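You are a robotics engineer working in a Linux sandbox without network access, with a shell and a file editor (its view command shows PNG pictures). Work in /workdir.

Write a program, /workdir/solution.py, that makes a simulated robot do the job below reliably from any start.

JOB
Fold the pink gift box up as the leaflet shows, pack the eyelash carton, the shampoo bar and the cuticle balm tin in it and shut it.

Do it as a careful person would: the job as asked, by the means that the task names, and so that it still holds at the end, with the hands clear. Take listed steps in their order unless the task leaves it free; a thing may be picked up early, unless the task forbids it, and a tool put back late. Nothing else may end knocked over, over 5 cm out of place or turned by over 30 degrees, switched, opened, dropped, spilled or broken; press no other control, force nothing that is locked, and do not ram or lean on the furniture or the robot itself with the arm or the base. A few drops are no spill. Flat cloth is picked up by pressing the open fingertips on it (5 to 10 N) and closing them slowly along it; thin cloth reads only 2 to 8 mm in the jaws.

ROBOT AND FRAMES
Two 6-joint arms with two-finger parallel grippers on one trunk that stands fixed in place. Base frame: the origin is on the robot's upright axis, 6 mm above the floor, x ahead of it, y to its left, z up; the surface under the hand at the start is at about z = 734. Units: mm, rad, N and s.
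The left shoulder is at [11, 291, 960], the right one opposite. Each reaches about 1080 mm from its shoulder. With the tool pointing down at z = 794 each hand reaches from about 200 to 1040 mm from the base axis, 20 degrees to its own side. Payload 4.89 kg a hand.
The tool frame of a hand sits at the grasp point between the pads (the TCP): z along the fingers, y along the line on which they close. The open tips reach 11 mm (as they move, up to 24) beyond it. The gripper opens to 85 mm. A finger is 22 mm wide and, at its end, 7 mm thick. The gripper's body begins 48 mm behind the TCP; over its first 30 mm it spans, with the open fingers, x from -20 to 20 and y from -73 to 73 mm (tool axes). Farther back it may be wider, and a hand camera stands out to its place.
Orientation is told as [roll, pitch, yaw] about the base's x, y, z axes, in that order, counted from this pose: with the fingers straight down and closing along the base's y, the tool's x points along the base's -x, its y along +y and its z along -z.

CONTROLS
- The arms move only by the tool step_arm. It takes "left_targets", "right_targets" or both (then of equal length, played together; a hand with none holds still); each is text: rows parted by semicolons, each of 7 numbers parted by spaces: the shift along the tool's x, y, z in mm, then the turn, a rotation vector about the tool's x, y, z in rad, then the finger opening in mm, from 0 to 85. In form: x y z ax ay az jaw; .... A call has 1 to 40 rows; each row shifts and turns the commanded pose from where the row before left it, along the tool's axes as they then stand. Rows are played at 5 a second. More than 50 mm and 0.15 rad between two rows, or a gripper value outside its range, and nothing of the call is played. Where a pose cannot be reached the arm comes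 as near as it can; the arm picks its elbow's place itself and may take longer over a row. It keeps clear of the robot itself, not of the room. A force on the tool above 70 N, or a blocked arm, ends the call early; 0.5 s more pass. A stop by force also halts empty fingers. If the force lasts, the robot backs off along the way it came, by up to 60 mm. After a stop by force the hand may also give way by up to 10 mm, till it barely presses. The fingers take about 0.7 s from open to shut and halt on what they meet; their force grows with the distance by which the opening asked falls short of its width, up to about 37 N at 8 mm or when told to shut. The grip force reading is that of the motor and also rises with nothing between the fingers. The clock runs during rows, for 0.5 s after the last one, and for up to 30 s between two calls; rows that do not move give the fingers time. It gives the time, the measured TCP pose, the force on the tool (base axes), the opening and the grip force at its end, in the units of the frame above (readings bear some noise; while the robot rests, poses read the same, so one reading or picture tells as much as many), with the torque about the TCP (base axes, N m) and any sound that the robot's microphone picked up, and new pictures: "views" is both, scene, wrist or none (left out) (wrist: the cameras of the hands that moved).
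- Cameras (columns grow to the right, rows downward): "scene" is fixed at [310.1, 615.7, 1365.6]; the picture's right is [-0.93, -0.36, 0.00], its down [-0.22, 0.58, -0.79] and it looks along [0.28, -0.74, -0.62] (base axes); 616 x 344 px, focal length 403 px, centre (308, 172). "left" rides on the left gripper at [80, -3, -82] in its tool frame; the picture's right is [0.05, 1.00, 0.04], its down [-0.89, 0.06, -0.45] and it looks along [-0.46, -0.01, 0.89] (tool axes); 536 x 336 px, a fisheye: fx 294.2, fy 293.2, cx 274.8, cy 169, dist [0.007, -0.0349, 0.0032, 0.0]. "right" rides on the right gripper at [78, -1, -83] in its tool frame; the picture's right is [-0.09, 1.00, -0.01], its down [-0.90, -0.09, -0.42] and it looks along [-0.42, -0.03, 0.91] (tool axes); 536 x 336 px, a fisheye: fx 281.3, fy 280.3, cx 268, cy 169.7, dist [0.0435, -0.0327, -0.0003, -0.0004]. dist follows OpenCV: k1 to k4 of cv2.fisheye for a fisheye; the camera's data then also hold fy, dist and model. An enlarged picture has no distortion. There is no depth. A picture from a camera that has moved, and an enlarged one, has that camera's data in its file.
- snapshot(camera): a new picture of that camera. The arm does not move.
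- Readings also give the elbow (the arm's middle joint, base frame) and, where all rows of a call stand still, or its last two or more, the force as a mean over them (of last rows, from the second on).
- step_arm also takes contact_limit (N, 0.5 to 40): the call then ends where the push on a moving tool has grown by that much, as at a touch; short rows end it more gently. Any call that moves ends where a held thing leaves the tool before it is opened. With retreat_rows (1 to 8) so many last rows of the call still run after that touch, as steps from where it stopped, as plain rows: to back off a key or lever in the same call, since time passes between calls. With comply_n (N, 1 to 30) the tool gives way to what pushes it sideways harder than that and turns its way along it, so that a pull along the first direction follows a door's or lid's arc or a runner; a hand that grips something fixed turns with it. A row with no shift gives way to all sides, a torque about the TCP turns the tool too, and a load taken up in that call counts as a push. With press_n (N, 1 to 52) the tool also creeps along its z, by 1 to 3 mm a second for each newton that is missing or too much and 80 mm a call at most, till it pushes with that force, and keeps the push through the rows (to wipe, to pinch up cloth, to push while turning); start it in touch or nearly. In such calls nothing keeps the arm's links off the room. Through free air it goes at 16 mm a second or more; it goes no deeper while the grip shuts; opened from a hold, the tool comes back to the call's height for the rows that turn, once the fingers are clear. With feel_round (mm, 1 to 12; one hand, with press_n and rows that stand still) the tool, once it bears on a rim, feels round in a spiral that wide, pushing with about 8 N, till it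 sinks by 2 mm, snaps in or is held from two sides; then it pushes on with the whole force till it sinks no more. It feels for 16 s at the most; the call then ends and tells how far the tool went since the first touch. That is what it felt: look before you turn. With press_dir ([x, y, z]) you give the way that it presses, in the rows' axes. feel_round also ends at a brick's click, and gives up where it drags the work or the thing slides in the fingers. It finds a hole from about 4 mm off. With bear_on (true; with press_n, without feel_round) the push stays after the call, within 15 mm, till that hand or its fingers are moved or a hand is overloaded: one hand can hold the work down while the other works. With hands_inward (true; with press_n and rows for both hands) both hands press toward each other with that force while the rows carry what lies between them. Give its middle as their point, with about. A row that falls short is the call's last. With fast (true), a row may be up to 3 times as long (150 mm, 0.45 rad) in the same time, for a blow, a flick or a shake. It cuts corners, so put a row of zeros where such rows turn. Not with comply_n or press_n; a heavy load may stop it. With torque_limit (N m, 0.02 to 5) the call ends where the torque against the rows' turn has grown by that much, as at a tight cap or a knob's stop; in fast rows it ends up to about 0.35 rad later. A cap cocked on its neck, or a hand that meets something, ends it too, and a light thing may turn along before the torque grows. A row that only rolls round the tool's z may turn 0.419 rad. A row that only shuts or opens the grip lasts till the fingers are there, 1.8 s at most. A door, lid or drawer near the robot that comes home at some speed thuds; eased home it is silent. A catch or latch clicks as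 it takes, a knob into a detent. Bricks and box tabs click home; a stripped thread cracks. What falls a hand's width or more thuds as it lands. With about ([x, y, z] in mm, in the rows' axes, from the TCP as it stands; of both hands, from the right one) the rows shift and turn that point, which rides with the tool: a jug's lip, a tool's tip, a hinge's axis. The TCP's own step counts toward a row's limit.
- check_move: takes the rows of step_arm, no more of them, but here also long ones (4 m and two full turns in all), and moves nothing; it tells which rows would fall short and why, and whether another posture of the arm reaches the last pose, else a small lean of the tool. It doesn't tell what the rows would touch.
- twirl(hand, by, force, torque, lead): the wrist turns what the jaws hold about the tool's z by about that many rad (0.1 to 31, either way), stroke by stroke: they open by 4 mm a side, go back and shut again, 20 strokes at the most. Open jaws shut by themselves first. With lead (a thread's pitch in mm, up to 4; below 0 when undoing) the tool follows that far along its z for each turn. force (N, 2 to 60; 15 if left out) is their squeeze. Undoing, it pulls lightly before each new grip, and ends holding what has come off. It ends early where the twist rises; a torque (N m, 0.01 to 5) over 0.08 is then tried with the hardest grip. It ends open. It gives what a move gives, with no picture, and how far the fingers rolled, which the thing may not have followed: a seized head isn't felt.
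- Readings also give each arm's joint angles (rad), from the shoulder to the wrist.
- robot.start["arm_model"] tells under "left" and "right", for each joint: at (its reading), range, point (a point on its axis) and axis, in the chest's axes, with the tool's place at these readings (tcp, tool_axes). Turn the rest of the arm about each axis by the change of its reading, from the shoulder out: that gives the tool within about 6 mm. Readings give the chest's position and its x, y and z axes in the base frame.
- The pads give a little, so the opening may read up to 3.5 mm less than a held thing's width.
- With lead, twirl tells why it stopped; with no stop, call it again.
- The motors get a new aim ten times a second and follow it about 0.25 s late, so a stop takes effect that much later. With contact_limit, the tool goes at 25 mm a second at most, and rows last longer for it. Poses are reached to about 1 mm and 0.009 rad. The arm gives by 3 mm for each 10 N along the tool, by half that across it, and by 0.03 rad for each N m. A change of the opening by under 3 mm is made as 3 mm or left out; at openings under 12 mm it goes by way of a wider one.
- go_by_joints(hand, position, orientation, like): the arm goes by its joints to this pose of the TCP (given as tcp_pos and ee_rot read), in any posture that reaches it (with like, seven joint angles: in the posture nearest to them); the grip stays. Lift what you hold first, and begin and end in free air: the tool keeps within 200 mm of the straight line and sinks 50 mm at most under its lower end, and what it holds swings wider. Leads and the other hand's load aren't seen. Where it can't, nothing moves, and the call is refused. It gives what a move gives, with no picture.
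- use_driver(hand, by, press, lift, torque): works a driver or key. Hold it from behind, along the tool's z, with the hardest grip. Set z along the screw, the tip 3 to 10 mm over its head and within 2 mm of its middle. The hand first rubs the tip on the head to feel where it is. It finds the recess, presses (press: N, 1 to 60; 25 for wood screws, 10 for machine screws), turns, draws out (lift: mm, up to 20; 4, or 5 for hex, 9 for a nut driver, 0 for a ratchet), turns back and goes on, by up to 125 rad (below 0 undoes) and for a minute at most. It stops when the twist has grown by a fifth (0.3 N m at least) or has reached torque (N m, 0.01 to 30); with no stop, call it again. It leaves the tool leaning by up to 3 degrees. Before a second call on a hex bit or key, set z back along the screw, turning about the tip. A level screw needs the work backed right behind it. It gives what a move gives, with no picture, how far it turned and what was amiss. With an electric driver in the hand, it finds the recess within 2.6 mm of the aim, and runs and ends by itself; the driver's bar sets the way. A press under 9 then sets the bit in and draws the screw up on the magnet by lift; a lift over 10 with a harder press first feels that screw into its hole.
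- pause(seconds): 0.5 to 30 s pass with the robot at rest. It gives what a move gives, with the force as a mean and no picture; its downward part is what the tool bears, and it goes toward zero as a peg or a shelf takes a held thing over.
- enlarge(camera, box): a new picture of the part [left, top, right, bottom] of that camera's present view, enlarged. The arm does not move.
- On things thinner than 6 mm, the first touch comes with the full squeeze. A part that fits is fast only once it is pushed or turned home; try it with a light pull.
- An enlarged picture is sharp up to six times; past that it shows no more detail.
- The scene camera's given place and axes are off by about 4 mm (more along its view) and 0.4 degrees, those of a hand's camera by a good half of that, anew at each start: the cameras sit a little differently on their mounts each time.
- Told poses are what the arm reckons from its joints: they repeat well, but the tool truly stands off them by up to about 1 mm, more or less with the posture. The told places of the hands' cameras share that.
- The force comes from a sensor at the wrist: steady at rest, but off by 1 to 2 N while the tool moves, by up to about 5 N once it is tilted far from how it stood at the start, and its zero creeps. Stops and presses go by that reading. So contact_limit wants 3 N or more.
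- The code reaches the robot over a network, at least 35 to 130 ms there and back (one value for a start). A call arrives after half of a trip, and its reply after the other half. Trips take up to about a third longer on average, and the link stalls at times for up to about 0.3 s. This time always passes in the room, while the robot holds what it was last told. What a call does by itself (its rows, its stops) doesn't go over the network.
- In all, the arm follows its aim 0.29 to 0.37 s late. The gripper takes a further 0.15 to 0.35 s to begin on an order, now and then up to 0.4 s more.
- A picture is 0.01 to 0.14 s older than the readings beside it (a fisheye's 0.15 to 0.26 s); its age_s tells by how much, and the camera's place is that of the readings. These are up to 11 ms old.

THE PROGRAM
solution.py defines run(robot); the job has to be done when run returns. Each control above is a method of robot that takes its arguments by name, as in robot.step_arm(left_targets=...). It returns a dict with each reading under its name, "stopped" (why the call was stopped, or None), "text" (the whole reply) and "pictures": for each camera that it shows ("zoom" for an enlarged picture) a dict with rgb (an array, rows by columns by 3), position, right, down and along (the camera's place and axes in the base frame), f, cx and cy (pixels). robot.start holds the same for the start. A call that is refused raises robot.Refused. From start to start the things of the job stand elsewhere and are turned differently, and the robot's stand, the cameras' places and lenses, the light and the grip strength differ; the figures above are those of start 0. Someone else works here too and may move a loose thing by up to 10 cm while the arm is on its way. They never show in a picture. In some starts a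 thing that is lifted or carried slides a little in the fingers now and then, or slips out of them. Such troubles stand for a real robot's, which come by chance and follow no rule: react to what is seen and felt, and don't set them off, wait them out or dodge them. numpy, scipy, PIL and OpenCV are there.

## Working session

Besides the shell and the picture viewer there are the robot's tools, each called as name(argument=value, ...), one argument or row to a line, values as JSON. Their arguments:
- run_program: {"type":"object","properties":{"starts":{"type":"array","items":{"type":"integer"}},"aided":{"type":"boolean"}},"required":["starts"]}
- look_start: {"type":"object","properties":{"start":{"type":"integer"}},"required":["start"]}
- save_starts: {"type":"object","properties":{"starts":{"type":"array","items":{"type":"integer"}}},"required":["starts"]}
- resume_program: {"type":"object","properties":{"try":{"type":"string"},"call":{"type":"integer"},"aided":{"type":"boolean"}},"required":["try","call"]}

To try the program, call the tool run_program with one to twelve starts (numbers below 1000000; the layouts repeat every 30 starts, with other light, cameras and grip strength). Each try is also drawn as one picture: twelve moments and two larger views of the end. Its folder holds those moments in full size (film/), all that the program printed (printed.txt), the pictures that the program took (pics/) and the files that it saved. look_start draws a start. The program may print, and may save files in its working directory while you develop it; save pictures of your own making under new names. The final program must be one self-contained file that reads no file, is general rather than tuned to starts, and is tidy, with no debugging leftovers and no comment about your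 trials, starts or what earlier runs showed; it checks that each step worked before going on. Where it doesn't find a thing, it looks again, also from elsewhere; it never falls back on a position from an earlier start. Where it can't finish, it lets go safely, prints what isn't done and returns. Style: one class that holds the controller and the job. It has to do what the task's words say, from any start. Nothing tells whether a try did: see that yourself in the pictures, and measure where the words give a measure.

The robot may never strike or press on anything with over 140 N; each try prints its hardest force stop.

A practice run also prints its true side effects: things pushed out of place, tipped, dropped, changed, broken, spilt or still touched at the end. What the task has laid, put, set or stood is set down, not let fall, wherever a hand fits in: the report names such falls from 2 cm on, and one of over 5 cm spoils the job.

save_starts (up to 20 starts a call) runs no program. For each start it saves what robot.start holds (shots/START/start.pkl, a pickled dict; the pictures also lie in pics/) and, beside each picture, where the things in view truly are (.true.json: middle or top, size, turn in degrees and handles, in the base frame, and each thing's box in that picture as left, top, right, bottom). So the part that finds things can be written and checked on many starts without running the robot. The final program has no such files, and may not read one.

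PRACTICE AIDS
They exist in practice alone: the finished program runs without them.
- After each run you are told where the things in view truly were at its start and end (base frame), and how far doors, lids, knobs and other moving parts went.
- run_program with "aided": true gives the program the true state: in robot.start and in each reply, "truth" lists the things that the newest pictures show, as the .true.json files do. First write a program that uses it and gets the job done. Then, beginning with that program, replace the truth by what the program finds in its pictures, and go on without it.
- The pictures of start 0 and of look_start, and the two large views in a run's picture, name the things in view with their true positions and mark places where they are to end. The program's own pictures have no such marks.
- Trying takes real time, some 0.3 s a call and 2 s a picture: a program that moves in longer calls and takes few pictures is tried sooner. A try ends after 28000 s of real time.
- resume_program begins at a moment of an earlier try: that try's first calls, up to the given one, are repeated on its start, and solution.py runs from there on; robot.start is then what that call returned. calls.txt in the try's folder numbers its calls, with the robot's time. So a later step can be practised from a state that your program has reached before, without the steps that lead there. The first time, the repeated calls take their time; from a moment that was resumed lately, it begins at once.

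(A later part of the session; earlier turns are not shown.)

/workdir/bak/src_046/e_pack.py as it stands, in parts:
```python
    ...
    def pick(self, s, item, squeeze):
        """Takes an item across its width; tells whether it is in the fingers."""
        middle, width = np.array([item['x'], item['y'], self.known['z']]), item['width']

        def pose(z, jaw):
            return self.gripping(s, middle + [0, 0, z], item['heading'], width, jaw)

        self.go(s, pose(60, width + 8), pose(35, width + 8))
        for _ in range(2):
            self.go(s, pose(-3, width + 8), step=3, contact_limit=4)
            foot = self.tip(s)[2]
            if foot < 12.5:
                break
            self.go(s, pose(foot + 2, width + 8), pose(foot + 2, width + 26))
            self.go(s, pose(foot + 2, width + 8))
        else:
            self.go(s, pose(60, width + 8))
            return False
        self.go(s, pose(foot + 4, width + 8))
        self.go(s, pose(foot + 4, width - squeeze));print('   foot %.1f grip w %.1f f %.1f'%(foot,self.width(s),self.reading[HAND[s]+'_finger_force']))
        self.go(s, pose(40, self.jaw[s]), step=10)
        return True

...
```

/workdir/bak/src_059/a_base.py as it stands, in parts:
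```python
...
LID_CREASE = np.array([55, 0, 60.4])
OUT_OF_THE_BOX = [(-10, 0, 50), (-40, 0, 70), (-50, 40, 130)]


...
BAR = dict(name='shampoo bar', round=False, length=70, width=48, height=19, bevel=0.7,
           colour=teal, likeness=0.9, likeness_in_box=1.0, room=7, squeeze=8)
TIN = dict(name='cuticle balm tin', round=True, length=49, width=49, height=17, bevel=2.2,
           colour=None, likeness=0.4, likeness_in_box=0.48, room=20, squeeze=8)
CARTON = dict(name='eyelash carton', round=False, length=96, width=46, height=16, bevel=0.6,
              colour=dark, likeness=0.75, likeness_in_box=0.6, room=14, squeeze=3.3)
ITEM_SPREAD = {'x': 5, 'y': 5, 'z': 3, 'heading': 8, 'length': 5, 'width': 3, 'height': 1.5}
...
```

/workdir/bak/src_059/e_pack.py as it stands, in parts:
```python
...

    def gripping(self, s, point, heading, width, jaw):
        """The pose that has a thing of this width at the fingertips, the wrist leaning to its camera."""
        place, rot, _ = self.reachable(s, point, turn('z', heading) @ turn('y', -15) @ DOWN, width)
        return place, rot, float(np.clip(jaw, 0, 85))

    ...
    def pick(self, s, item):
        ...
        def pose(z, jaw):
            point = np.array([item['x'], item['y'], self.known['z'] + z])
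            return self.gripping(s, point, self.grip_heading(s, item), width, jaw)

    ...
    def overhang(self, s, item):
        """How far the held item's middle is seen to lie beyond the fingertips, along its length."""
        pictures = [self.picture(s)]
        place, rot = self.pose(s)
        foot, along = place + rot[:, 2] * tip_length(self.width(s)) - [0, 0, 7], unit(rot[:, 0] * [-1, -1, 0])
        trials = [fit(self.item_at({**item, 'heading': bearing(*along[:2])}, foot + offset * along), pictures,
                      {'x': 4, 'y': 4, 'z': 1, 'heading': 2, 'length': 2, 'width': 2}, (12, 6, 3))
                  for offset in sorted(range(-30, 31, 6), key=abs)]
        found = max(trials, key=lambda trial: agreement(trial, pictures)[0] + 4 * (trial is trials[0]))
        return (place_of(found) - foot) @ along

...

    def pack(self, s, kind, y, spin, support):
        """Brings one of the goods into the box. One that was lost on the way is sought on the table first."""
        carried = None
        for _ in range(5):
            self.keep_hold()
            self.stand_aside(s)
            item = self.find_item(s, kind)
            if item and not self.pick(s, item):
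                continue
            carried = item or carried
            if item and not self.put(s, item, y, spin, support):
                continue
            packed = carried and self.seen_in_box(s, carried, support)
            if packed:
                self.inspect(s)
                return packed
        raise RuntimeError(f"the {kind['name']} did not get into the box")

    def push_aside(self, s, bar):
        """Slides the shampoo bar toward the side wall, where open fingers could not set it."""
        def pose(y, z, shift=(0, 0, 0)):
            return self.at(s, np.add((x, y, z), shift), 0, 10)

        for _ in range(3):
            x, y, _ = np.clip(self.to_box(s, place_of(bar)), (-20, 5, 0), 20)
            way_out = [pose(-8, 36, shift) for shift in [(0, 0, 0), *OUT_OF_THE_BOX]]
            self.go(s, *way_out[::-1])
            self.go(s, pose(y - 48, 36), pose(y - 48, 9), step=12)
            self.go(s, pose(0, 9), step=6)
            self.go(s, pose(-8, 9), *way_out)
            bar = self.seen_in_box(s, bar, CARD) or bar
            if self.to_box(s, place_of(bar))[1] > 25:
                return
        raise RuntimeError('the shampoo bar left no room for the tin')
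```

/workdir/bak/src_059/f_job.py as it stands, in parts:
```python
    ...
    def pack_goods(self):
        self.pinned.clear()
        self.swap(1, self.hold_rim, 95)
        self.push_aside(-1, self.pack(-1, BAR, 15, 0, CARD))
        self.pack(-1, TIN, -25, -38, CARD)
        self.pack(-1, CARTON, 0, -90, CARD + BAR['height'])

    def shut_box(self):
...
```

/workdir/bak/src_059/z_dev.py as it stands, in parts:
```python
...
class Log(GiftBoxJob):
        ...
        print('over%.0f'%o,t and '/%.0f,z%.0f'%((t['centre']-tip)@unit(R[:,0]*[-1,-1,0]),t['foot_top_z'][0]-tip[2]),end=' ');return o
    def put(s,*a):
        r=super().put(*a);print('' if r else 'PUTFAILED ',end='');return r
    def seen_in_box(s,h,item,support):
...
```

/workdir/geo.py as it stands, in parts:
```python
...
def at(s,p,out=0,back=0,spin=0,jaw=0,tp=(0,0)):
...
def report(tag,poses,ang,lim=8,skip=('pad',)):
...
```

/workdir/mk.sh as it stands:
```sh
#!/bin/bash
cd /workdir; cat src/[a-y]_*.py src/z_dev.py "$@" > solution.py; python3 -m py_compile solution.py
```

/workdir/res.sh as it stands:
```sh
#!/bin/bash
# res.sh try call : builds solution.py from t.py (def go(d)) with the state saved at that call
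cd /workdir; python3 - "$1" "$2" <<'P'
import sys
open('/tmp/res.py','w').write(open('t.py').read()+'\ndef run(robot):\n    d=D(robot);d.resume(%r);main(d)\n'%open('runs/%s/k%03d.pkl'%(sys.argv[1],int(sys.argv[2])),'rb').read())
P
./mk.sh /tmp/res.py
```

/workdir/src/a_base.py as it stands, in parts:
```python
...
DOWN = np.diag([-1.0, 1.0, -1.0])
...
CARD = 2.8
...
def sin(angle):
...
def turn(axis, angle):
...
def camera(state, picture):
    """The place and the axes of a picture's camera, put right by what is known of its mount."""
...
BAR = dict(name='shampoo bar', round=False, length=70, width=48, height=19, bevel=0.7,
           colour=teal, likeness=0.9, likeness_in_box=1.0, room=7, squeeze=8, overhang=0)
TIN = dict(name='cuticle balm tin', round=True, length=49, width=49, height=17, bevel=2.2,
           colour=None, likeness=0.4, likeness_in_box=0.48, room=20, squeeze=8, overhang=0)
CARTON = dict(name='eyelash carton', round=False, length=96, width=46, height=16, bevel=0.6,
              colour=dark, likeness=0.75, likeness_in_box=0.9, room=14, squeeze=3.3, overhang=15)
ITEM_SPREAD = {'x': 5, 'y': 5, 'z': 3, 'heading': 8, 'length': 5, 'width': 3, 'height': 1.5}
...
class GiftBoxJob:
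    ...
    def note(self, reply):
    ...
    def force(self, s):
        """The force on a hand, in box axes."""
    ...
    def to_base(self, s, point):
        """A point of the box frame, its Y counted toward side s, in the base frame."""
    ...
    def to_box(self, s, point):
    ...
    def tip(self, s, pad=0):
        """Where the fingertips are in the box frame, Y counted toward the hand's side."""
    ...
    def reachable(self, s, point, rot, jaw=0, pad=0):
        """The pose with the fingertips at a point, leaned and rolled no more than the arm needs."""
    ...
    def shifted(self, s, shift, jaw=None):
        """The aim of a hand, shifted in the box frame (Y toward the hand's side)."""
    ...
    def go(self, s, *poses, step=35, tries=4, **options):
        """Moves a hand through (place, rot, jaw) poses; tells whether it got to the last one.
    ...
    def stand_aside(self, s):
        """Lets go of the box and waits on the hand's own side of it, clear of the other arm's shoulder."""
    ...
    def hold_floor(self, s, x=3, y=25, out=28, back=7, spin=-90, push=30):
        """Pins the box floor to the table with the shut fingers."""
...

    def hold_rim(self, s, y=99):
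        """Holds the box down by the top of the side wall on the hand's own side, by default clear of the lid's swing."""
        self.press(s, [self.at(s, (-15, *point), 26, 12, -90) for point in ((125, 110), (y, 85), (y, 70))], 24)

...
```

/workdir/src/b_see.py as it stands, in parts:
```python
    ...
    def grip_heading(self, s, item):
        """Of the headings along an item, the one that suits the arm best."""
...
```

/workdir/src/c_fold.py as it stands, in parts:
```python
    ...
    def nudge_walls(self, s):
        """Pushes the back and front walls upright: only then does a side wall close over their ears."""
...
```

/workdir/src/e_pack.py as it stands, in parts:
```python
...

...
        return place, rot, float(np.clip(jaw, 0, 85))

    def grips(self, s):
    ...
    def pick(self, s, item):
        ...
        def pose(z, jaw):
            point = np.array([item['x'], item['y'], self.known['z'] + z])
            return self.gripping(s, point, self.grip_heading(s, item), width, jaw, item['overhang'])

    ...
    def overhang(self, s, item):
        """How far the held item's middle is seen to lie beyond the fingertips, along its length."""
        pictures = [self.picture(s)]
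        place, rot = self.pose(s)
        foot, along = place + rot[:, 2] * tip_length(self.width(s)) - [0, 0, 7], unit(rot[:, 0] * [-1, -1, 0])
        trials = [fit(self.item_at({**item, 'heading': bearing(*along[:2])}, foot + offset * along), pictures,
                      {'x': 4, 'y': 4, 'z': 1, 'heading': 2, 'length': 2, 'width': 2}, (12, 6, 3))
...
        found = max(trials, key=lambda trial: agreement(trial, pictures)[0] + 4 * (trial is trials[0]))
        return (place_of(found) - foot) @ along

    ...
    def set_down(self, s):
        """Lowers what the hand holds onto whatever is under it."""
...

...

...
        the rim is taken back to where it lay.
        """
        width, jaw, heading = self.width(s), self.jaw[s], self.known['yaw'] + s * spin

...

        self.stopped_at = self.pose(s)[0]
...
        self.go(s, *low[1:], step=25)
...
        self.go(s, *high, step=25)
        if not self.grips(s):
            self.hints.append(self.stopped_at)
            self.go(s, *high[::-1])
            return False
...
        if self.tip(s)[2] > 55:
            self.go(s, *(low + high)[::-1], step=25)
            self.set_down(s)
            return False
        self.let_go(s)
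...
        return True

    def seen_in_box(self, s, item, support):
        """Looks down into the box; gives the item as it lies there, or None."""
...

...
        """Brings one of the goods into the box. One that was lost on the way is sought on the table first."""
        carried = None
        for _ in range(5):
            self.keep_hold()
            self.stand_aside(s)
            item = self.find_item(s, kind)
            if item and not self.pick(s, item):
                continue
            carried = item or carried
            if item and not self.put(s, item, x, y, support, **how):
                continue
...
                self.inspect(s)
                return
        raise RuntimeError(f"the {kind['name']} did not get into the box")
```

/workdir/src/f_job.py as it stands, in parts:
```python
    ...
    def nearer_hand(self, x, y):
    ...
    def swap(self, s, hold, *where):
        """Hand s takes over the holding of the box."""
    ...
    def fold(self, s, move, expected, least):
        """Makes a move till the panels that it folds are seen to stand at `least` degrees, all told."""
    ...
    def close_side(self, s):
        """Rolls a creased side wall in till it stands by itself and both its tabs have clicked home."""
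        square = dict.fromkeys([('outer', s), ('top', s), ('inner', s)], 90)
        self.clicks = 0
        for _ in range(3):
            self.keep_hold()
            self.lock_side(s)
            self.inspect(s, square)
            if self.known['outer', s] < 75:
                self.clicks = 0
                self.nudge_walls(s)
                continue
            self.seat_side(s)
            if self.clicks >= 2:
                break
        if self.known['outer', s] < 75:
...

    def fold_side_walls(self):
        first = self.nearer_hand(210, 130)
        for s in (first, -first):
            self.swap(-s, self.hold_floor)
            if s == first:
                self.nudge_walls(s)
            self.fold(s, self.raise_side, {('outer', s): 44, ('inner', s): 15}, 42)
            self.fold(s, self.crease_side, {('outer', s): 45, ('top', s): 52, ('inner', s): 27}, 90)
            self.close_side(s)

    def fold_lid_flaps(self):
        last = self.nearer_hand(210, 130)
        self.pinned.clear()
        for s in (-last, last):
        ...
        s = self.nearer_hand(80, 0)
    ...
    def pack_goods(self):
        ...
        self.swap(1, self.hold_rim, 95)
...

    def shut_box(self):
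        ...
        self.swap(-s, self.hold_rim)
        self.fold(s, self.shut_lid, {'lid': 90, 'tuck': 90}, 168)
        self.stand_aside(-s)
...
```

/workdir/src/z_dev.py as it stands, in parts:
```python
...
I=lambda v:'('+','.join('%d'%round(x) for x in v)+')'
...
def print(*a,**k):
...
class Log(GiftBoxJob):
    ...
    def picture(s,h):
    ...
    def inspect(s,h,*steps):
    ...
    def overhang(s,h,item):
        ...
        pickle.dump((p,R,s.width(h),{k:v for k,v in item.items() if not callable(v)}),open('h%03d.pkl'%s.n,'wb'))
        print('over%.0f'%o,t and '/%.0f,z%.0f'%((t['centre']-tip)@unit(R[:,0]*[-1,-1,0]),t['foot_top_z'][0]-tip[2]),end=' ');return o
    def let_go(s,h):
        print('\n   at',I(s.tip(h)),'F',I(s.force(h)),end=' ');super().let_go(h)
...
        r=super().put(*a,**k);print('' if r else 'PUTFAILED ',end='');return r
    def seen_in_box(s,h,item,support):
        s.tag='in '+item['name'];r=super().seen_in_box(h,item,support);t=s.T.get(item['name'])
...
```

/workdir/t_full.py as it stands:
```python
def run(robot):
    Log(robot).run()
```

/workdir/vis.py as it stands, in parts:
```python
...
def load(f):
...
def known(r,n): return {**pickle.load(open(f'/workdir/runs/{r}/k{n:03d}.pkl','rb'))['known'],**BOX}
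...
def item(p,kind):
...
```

View /workdir/pics/m.png

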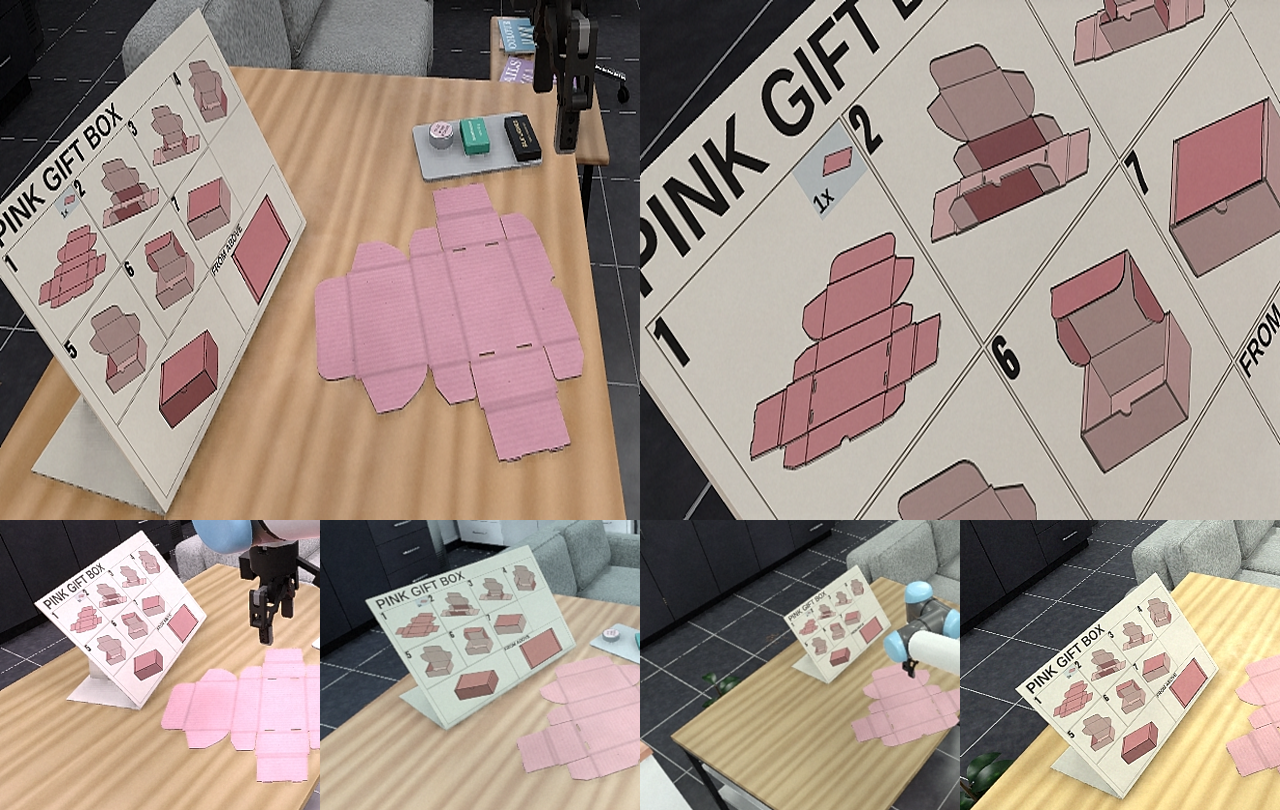

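```bash
cd /workdir && python3 - <<'E'
def sub(f,a,b):
    t=open(f).read();assert t.count(a)==1,(f,a,t.count(a));open(f,'w').write(t.replace(a,b))
f='src/a_base.py'
sub(f,"room=7, squeeze=8)","room=7, squeeze=8, overhang=0)")
sub(f,"room=20, squeeze=8)","room=20, squeeze=8, overhang=0)")
sub(f,"likeness_in_box=0.6, room=14, squeeze=3.3)","likeness_in_box=0.9, room=14, squeeze=3.3, overhang=15)")
sub(f,"OUT_OF_THE_BOX = [(-10, 0, 50), (-40, 0, 70), (-50, 40, 130)]\n","")
f='src/e_pack.py'
sub(f,"def gripping(self, s, point, heading, width, jaw):","def gripping(self, s, point, heading, width, jaw, overhang=0, lean=15):")
sub(f,'''        """The pose that has a thing of this width at the fingertips, the wrist leaning to its camera."""
        place, rot, _ = self.reachable(s, point, turn('z', heading) @ turn('y', -15) @ DOWN, width)
''','''        """The pose that has the middle of a held thing at a point, the wrist leaning to its camera."""
        axes = turn('z', heading)
        place, rot, _ = self.reachable(s, point - overhang * axes[:, 0], axes @ turn('y', -lean) @ DOWN, width)
''')
sub(f,"self.grip_heading(s, item), width, jaw)","self.grip_heading(s, item), width, jaw, item['overhang'])")
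sub(f,"for offset in sorted(range(-30, 31, 6), key=abs)]","for offset in np.add(item['overhang'], sorted(range(-30, 31, 6), key=abs))]")
t=open(f).read()
a=t.index('    def put(');b=t.index('    def seen_in_box')
t=t[:a]+'''    def put(self, s, item, x, y, support, spin, lean=15):
        """Carries the held item past the rim at (x, y) and sets it down; tells whether that worked.

        With less lean than it was picked with, its far end is set down first. An item that catches on
        the rim is taken back to where it lay.
        """
        width, jaw, heading = self.width(s), self.jaw[s], self.known['yaw'] + s * spin

        def pose(point, *how):
            return self.gripping(s, self.to_base(s, point), heading, width, jaw, *how)

        self.stopped_at = self.pose(s)[0]
        low = [self.shifted(s, (0, 0, 0)), self.shifted(s, (0, max(0, 210 - self.tip(s)[1]), 0)), pose((-10, 210, 40))]
        self.go(s, *low[1:], step=25)
        overhang = np.clip(self.overhang(s, item), -28, 38)
        high = [pose((-10, 180, 80)), pose((-20, 130, 80)), pose((-20, y, 80)), pose((x, y, 88 - lean), overhang, lean)]
        self.go(s, *high, step=25)
        if not self.grips(s):
            self.hints.append(self.stopped_at)
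            self.go(s, *high[::-1])
            return False
        slope, foot = self.slope(s), support + 4 + (item['length'] / 2 + overhang) * sin(15 - lean)
        self.go(s, pose((x, y, 60) + slope * (foot - 60) / slope[2], overhang, lean), step=4, contact_limit=5)
        if self.tip(s)[2] > 55:
            self.go(s, *(low + high)[::-1], step=25)
            self.set_down(s)
            return False
        self.let_go(s)
        self.go(s, *(self.shifted(s, shift) for shift in ((-10, 0, 35), (-40, 0, 55), (-50, 40, 115))))
        return True

'''+t[b:]
t=t[:t.index('\n    def push_aside')]
t=t.replace("def pack(self, s, kind, y, spin, support):","def pack(self, s, kind, x, y, support, **how):").replace("self.put(s, item, y, spin, support)","self.put(s, item, x, y, support, **how)")
t=t.replace('''            packed = carried and self.seen_in_box(s, carried, support)
            if packed:
                self.inspect(s)
                return packed
''','''            if carried and self.seen_in_box(s, carried, support):
                self.inspect(s)
                return
''')
open(f,'w').write(t)
sub('src/f_job.py','''        self.push_aside(-1, self.pack(-1, BAR, 15, 0, CARD))
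        self.pack(-1, TIN, -25, -38, CARD)
        self.pack(-1, CARTON, 0, -90, CARD + BAR['height'])
''','''        self.pack(-1, CARTON, 0, 0, CARD, spin=-90, lean=0)
        self.pack(-1, BAR, -7, 25, CARD + CARTON['height'], spin=0)
        self.pack(-1, TIN, 0, -24, CARD + CARTON['height'], spin=-55)
''')
sub('src/z_dev.py','''    def put(s,*a):
        r=super().put(*a)''','''    def let_go(s,h):
        print('\\n   at',I(s.tip(h)),'F',I(s.force(h)),end=' ');super().let_go(h)
    def put(s,*a,**k):
        r=super().put(*a,**k)''')
E
./mk.sh t_full.py; python3 reach.py 2>&1 | grep -i 'put\|stop' | cut -c1-200; python3 - <<'E'
import glob,pickle
for r in sorted(glob.glob('/workdir/runs/05[69]_*')):
    o=[]
    for f in sorted(glob.glob(r+'/h*.pkl')):
        it=pickle.load(open(f,'rb'))[3];o.append('%s %.0fx%.0f'%(it['name'][:3],it['length'],pickle.load(open(f,'rb'))[2]))
    ks=[f for f in sorted(glob.glob(r+'/k*.pkl')) if pickle.load(open(f,'rb'))['known']['tuck']>20]
    print(r[14:],ks[0][-7:-4],o)
E
```

```text
13 (414,444,-21) fold_wingR:11 | lift_back_wallR:38(kn/up) fold_wingR:31(w3/up) putR:35(w2/up) seen_in_boxR:41(w1/up)
19 (706,294,-16) fold_wingR:8 putR:12 | 
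056_start1000 314 ['sha 69x49', 'cut 49x48', 'eye 98x47']
056_start10005 309 ['sha 68x47', 'cut 49x46', 'eye 103x49']
056_start10034 322 ['sha 63x45', 'cut 49x52', 'eye 101x49']
056_start10052 328 ['sha 73x51', 'cut 49x52', 'eye 98x46']
056_start10062 327 ['sha 68x48', 'cut 49x50', 'eye 91x43']
056_start10083 324 ['sha 64x45', 'cut 49x52', 'eye 88x42']
056_start10119 311 ['sha 66x46', 'cut 49x50', 'eye 99x47']
056_start3005 332 ['sha 73x52', 'cut 49x51', 'eye 91x43']
059_start10062 338 ['sha 68x48', 'cut 49x50', 'eye 91x43']
059_start11010 315 ['sha 63x44', 'cut 49x52', 'eye 96x46']
059_start11046 330 ['sha 69x48', 'cut 49x52', 'eye 91x44']
059_start11081 320 ['sha 69x49', 'cut 49x52', 'eye 102x49']
059_start11119 330 ['sha 66x46', 'cut 49x45', 'eye 90x43']
059_start11147 324 ['sha 74x51', 'cut 49x52', 'eye 101x48']
059_start11176 322 ['sha 71x50', 'cut 49x51', 'eye 93x44']
059_start11191 326 ['sha 67x47', 'cut 49x48', 'eye 89x42']
```

```bash
cd /workdir && cat > t.py <<'E'
class D(Log):
    def item(s,tag):
        s.note(s.robot.snapshot(camera='right'));t=s.T[s.tag.replace('held ','')]
        print(tag,I(s.to_box(1,np.array(t['centre']))),'foot %.1f'%(t['foot_top_z'][0]-s.known['z']),'tilt',t['tilt'],'walls %.1f %.1f'%(s.T['fw']['now'],s.T['bw']['now']),'w%.0f'%s.width(-1),I(s.force(-1)),end=' ')
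    def let_go(s,h):
        print('\n   at',I(s.tip(h)),end=' ');s.item('held');s.picture(h)
        s.go(h, s.shifted(h, (0, 0, 0), min(s.width(h) + 6, 85)));s.item('\n   open')
        s.go(h, s.shifted(h, -30 * s.slope(h)), step=10);s.item('\n   up')
def main(self):
    self.pack_goods()
    self.shut_box()
    self.stand_aside(-1)
E
./res.sh 059_start11147 324
```

```text
(no output)
```

resume_program(
  try="059_start11147",
  call=324,
  aided=true,
)

```text
start 11147: the program ran to its end; ended at 918 s after 180 calls; force stops 0; side effects: none; picture: runs/060_start11147/film.png
truly, at the start (base frame, mm): pink gift box middle [568.0, -23.0, 750.0], turned -66.0 degrees; eyelash carton middle [436.0, -352.0, 763.0], turned 92.0 degrees; pink gift box inside top [572.0, -21.0, 751.0], turned -66.0 degrees; shampoo bar middle [534.0, -346.0, 764.0], turned -124.0 degrees; cuticle balm tin middle [615.0, -328.0, 763.0], turned 25.0 degrees; pink gift box left outer wall middle [517.0, 89.0, 750.0], turned to -0.0 degrees (shut 90.0, open 0.0); pink gift box left back ear middle [596.0, 115.0, 750.0], turned to 0.0 degrees (shut 90.0, open 0.0); pink gift box back wall middle [645.0, 12.0, 750.0], turned to -0.0 degrees (shut 90.0, open 0.0); pink gift box left wall top middle [504.0, 119.0, 750.0], turned to 0.0 degrees (shut 90.0, open 0.0); pink gift box left front ear middle [447.0, 47.0, 750.0], turned to -0.0 degrees (shut 90.0, open 0.0); pink gift box front wall middle [493.0, -57.0, 750.0], turned to 0.0 degrees (shut 90.0, open 0.0); pink gift box left inner wall middle [490.0, 148.0, 750.0], turned to 0.0 degrees (shut 90.0, open 0.0); pink gift box left lid wing middle [676.0, 140.0, 750.0], turned to 0.0 degrees (shut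 90.0, open 0.0); pink gift box lid middle [719.0, 46.0, 750.0], turned to -0.0 degrees (shut 90.0, open 0.0); pink gift box right outer wall middle [619.0, -135.0, 750.0], turned to -0.0 degrees (shut 90.0, open 0.0); pink gift box right back ear middle [690.0, -92.0, 750.0], turned to 0.0 degrees (shut 90.0, open 0.0)
truly, at the end (base frame, mm): pink gift box middle [583.0, -17.0, 750.0], turned -66.0 degrees; eyelash carton middle [584.0, -20.0, 760.0], turned 113.0 degrees; pink gift box inside top [586.0, -16.0, 751.0], turned -66.0 degrees; shampoo bar middle [594.0, -41.0, 779.0], turned -158.0 degrees; cuticle balm tin middle [574.0, 12.0, 777.0], turned 94.0 degrees; pink gift box right wall top middle [619.0, -100.0, 809.0], turned to 94.0 degrees (shut 90.0, open 0.0); pink gift box right front ear middle [590.0, -112.0, 778.0], turned to 89.5 degrees (shut 90.0, open 0.0); pink gift box right outer wall middle [620.0, -103.0, 780.0], turned to 89.6 degrees (shut 90.0, open 0.0); pink gift box right inner wall middle [617.0, -96.0, 780.0], turned to 85.3 degrees (shut 90.0, open 0.0); pink gift box right lid wing middle [616.0, -91.0, 785.0], turned to 93.3 degrees (shut 90.0, open 0.0); pink gift box right back ear middle [646.0, -88.0, 778.0], turned to 89.5 degrees (shut 90.0, open 0.0); gift goods board middle [526.0, -338.0, 751.0], turned 87.0 degrees; pink gift box lid middle [583.0, -17.0, 807.0], turned to 91.1 degrees (shut 90.0, open 0.0); pink gift box front wall middle [533.0, -39.0, 779.0], turned to 89.3 degrees (shut 90.0, open 0.0); pink gift box tuck flap middle [536.0, -38.0, 779.0], turned to 88.4 degrees (shut 90.0, open 0.0); pink gift box left wall top middle [547.0, 65.0, 809.0], turned to 93.5 degrees (shut 90.0, open 0.0)
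truly, parts that move: pink gift box left outer wall turns from 90 (shut) to 0 (open) degrees: -0 at the start, -0 to 90.5 on the way, 89.5 at the end; pink gift box left back ear turns from 90 (shut) to 0 (open) degrees: 0 at the start, -26.8 to 151.1 on the way, 89.5 at the end; pink gift box back wall turns from 90 (shut) to 0 (open) degrees: -0 at the start, -0 to 146 on the way, 91.1 at the end; pink gift box left wall top turns from 90 (shut) to 0 (open) degrees: 0 at the start, -0.4 to 95.7 on the way, 93.5 at the end; pink gift box left front ear turns from 90 (shut) to 0 (open) degrees: -0 at the start, -30 to 151.5 on the way, 89.5 at the end; pink gift box front wall turns from 90 (shut) to 0 (open) degrees: 0 at the start, 0 to 147.5 on the way, 89.3 at the end; pink gift box left inner wall turns from 90 (shut) to 0 (open) degrees: 0 at the start, 0 to 110.4 on the way, 85.8 at the end; pink gift box left lid wing turns from 90 (shut) to 0 (open) degrees: 0 at the start, -0.7 to 155.4 on the way, 91.4 at the end
[11] lbe/90 lfe/90 liw/86 llw/92 low/90 
eyelash spot280=1.88 spot280=0.99 spot220=1.31 spot4=1.51 [27] err [-0.1 -0.2 -0.3 -0.9] pick True w0.2 f8.9 over17 /15,z-6 
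   at (1,17,23) held (1,-1,22) foot 1.9 tilt 13 walls 89.5 89.4 w48 (0,-2,3) 
   open (0,-3,11) foot 1.9 tilt 0 walls 89.5 89.2 w55 (0,-1,1) 
   up (0,-3,11) foot 1.9 tilt 0 walls 89.5 89.2 w55 (0,-1,0) spot60=1.45 in (0,-4) ('(0,-3,11)', 89, 0) [61]  
shampoo spot220=1.23 spot4=1.33 [71] err [-0.5 -0.5  0.2  0.6] pick True w-0.3 f20.4 over3 /1,z-8 
   at (0,25,25) held (1,-25,30) foot 19.9 tilt 0 walls 89.6 89.4 w51 (0,0,1) 
   open (1,-26,30) foot 19.9 tilt 0 walls 89.6 89.4 w58 (0,0,1) 
   up (1,-26,30) foot 19.9 tilt 0 walls 89.6 89.4 w58 (0,0,0) spot60=1.78 in (1,-27) ('(1,-26,30)', 0, 0) [106]  
cuticle spot220=0.55 spot4=0.56 [116] err [ 1.1 -0.7 -0.  -3.6] pick True w2.5 f20.0 over-1 /-1,z-7 
   at (5,-32,25) held (4,31,29) foot 19.9 tilt 0 walls 89.6 89.5 w52 (0,0,0) 
   open (4,30,28) foot 19.9 tilt 0 walls 89.6 89.5 w58 (0,0,1) 
   up (4,30,28) foot 19.9 tilt 0 walls 89.6 89.5 w58 (0,1,0) spot60=0.71 in (5,31) ('(4,30,28)', 70, 0) [151]  [162]  [178] l=85/91 tf=84/88
```

```bash
cd /workdir && sed -i "s/{'lid': 90, 'tuck': 90}, 168)/{'lid': 90, 'tuck': 90}, 165)/" src/f_job.py && cp -r src bak/src_060 && cat > e21.py <<'E'
from geo import *
for ow,iw in((44,15),(48,20)):
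  ang=dict(fw=85,bw=85,l=10,lbe=88,lfe=88,rbe=88,rfe=88,low=ow,liw=iw)
  for x,y,out,back,spin in[(3,25,28,7,-90),(3,15,20,7,-90),(3,10,18,7,-90),(3,20,15,7,-90),(3,25,28,7,-45),(3,25,28,7,-30),(3,20,28,10,-30),(3,20,25,10,-40),(3,15,28,10,-20),(0,20,28,10,0)]:
    P=[at(1,p,out,back,spin) for p in[(-15,y+35,110),(-9,y+23,83),(-3,y+12,57),(x,y,30),(x,y,8)]]
    report(str((ow,x,y,out,back,spin)),P,ang,12)
E
python3 e21.py
```

```text
(44, 3, 25, 28, 7, -90) 1:l/knuck+1 9 1:tf/knuck+1 5 1:llw/knuck+1 11 2:l/knuck+1 2 2:tf/knuck+1 11 2:llw/knuck+1 2 3:l/knuck+1 -1 3:liw/cam -2 3:llw/knuck+1 1 4:fw/knuck-1 2 4:l/knuck+1 0 4:liw/cam -10 4:llw/knuck+1 2
(44, 3, 15, 20, 7, -90) 0:tf/knuck+1 7 1:l/knuck+1 7 1:tf/knuck+1 4 1:llw/knuck+1 11 2:l/knuck+1 2 2:tf/knuck+1 9 2:llw/knuck+1 8 3:l/knuck+1 -1 4:fw/knuck-1 4 4:l/knuck+1 0 4:liw/cam 11
(44, 3, 10, 18, 7, -90) 0:tf/knuck+1 7 1:l/knuck+1 7 1:tf/knuck+1 5 1:llw/knuck+1 11 2:l/knuck+1 2 2:tf/knuck+1 9 3:l/knuck+1 -1 4:fw/knuck-1 5 4:l/knuck+1 0
(44, 3, 20, 15, 7, -90) 0:tf/knuck+1 7 1:l/knuck+1 9 1:tf/knuck+1 4 2:l/knuck+1 1 2:tf/knuck+1 8 2:llw/knuck+1 11 3:l/knuck+1 -1 4:fw/knuck-1 6 4:l/knuck+1 0
(44, 3, 25, 28, 7, -45) 2:l/xbox 10 2:tf/xbox 10 2:llw/knuck+1 10 3:l/xbox 7 3:tf/xbox 9 3:lbe/knuck+1 11 3:llw/knuck+1 7 4:l/xbox 9 4:tf/xbox 10 4:lbe/knuck+1 -3 4:lfe/link+1 11 4:lwt/cam 11 4:liw/cam 11 4:llw/knuck+1 8
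(44, 3, 25, 28, 7, -30) 2:l/xbox 7 2:tf/xbox 8 2:llw/xbox 9 3:l/xbox 4 3:tf/xbox 7 3:llw/xbox 6 4:l/xbox 6 4:lbe/knuck+1 -3 4:lfe/palm 9 4:llw/xbox 6
(44, 3, 20, 28, 10, -30) 2:l/xbox 11 2:tf/xbox 11 3:l/xbox 8 3:tf/xbox 12 4:l/xbox 9 4:lbe/knuck+1 0 4:lfe/palm 9
(44, 3, 20, 25, 10, -40) 2:l/xbox 12 2:tf/xbox 12 3:l/xbox 10 3:tf/xbox 12 4:l/xbox 11 4:lbe/knuck+1 3
(44, 3, 15, 28, 10, -20) 2:l/xbox 11 2:llw/xbox 11 3:l/xbox 8 3:llw/xbox 10 4:l/xbox 10 4:lbe/knuck+1 3 4:lfe/knuck+1 4 4:llw/xbox 11
(44, 0, 20, 28, 10, 0) 3:lfe/knuck+1 6 4:lbe/knuck+1 6 4:lfe/knuck+1 -8
(48, 3, 25, 28, 7, -90) 1:l/knuck+1 9 1:tf/knuck+1 5 1:llw/knuck+1 11 2:l/knuck+1 2 2:tf/knuck+1 11 2:liw/cam 3 2:llw/knuck+1 2 3:l/knuck+1 -1 3:liw/cam -11 3:llw/knuck+1 1 4:fw/knuck-1 2 4:l/knuck+1 0 4:liw/cam -11 4:llw/knuck+1 2
(48, 3, 15, 20, 7, -90) 0:tf/knuck+1 7 1:l/knuck+1 7 1:tf/knuck+1 4 1:llw/knuck+1 11 2:l/knuck+1 2 2:tf/knuck+1 9 2:llw/knuck+1 8 3:l/knuck+1 -1 3:liw/cam 12 4:fw/knuck-1 4 4:l/knuck+1 0 4:liw/cam 2
(48, 3, 10, 18, 7, -90) 0:tf/knuck+1 7 1:l/knuck+1 7 1:tf/knuck+1 5 1:llw/knuck+1 11 2:l/knuck+1 2 2:tf/knuck+1 9 3:l/knuck+1 -1 4:fw/knuck-1 5 4:l/knuck+1 0 4:liw/cam 8
(48, 3, 20, 15, 7, -90) 0:tf/knuck+1 7 1:l/knuck+1 9 1:tf/knuck+1 4 2:l/knuck+1 1 2:tf/knuck+1 8 2:llw/knuck+1 11 3:l/knuck+1 -1 4:fw/knuck-1 6 4:l/knuck+1 0 4:liw/cam 7
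(48, 3, 25, 28, 7, -45) 2:l/xbox 10 2:tf/xbox 10 2:llw/knuck+1 10 3:l/xbox 7 3:tf/xbox 9 3:lbe/knuck+1 11 3:llw/knuck+1 7 4:l/xbox 9 4:tf/xbox 10 4:lbe/knuck+1 -3 4:lfe/link+1 11 4:lwt/cam 8 4:liw/cam 8 4:llw/knuck+1 8
(48, 3, 25, 28, 7, -30) 2:l/xbox 7 2:tf/xbox 8 2:llw/xbox 9 3:l/xbox 4 3:tf/xbox 7 3:llw/xbox 6 4:l/xbox 6 4:lbe/knuck+1 -3 4:lfe/palm 9 4:lwt/knuck+1 12 4:liw/knuck+1 12 4:llw/xbox 6
(48, 3, 20, 28, 10, -30) 2:l/xbox 11 2:tf/xbox 11 3:l/xbox 8 3:tf/xbox 12 4:l/xbox 9 4:lbe/knuck+1 0 4:lfe/palm 9
(48, 3, 20, 25, 10, -40) 2:l/xbox 12 2:tf/xbox 12 3:l/xbox 10 3:tf/xbox 12 4:l/xbox 11 4:lbe/knuck+1 3
(48, 3, 15, 28, 10, -20) 2:l/xbox 11 2:llw/xbox 11 3:l/xbox 8 3:llw/xbox 10 4:l/xbox 10 4:lbe/knuck+1 3 4:lfe/knuck+1 4 4:llw/xbox 11
(48, 0, 20, 28, 10, 0) 3:lfe/knuck+1 6 4:lbe/knuck+1 6 4:lfe/knuck+1 -8
```

```bash
cd /workdir && python3 - <<'E'
def sub(f,a,b):
    t=open(f).read();assert t.count(a)==1,(f,a,t.count(a));open(f,'w').write(t.replace(a,b))
sub('src/f_job.py','''        first = self.nearer_hand(210, 130)
        for s in (first, -first):
            self.swap(-s, self.hold_floor)
            if s == first:
                self.nudge_walls(s)
            self.fold(s, self.raise_side, {('outer', s): 44, ('inner', s): 15}, 42)
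            self.fold(s, self.crease_side''','''        first = self.nearer_hand(210, 130)
        for s in (-first, first):
            self.swap(-s, self.hold_by_raised_side if s == first else self.hold_floor)
            if s == first:
                self.nudge_walls(s)
            self.fold(s, self.raise_side, {('outer', s): 44, ('inner', s): 15}, 42)
        for s in (first, -first):
            self.swap(-s, self.hold_by_raised_side if s == first else self.hold_floor)
            self.fold(s, self.crease_side''')
sub('src/a_base.py','''    def hold_rim(''','''    def hold_by_raised_side(self, s):
        """Pins the floor with the hand's camera turned clear of the half-raised side wall."""
        self.hold_floor(s, 1, 19, 25, 10, -45)

    def hold_rim(''')
E
./mk.sh t_full.py; python3 reach.py 2>&1 | cut -c1-260
```

```text
0 (588,2,22)  | 
1 (703,63,6)  | 
2 (699,273,-37) fold_wingR:12 | 
3 (561,103,-29)  | 
4 (673,232,31)  | 
5 (569,214,-29)  | 
6 (668,103,-19)  | 
7 (696,-41,22)  | 
8 (690,-198,-18)  | 
9 (566,-2,18)  | 
10 (668,1,6)  | 
11 (550,345,-6)  | 
12 (670,-140,-60) fold_earL:17 round_earL:20 raise_sideL:9 fold_wingL:12 | 
13 (414,444,-21) fold_wingR:11 | lift_back_wallR:38(kn/up) fold_wingR:31(w3/up) putR:35(w2/up) seen_in_boxR:41(w1/up)
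14 (594,345,39)  {'stand_asideL': (605, 51), 'look_at_boxL': (601, 31), 'crease_front_wallL': (606, -20), 'fold_earL': (634, 4), 'nudge_wallsL': (609, -9), 'crease_sideL': (625, 4), 'lock_sideL': (624, 0), 'hold_rimL': (604, 56)}| 
15 (564,13,33)  {'fold_earL': (612, -46), 'crease_sideL': (600, -48)}| 
16 (627,118,2)  | 
17 (568,-23,24)  | 
18 (744,232,-16)  | 
19 (706,294,-16) fold_wingR:8 putR:12 | 
```

```bash
cd /workdir && python3 - <<'E'
f='src/f_job.py';t=open(f).read()
a=t.index('    def fold_side_walls');b=t.index('    def fold_lid_flaps')
t=t[:a]+'''    def fold_side_walls(self):
        """Raises both side walls, then rolls both in."""
        lead = self.nearer_hand(210, 130)
        for s, hold in ((-lead, self.hold_floor), (lead, self.hold_by_raised_side)):
            self.swap(-s, hold)
            if s == lead:
                self.nudge_walls(s)
            self.fold(s, self.raise_side, {('outer', s): 44, ('inner', s): 15}, 42)
        self.close_side(lead)
        self.swap(lead, self.hold_floor)
        self.close_side(-lead)

'''+t[b:]
t=t.replace('''        """Rolls a creased side wall in till it stands by itself and both its tabs have clicked home."""
''','''        """Rolls a raised side wall in till it stands by itself and both its tabs have clicked home."""
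        self.fold(s, self.crease_side, {('outer', s): 45, ('top', s): 52, ('inner', s): 27}, 90)
''')
open(f,'w').write(t)
E
./mk.sh t_full.py; python3 reach.py 0 13 | cut -c1-200; cp -r src bak/src_061; python3 -c "print([12000+30*i+l for i,l in enumerate((13,19,2,14,12,15,8,5,4))])"
```

```text
0 (588,2,22)  | 
13 (414,444,-21) fold_wingR:11 | lift_back_wallR:38(kn/up) fold_wingR:31(w3/up) putR:35(w2/up) seen_in_boxR:41(w1/up)
[12013, 12049, 12062, 12104, 12132, 12165, 12188, 12215, 12244]
```

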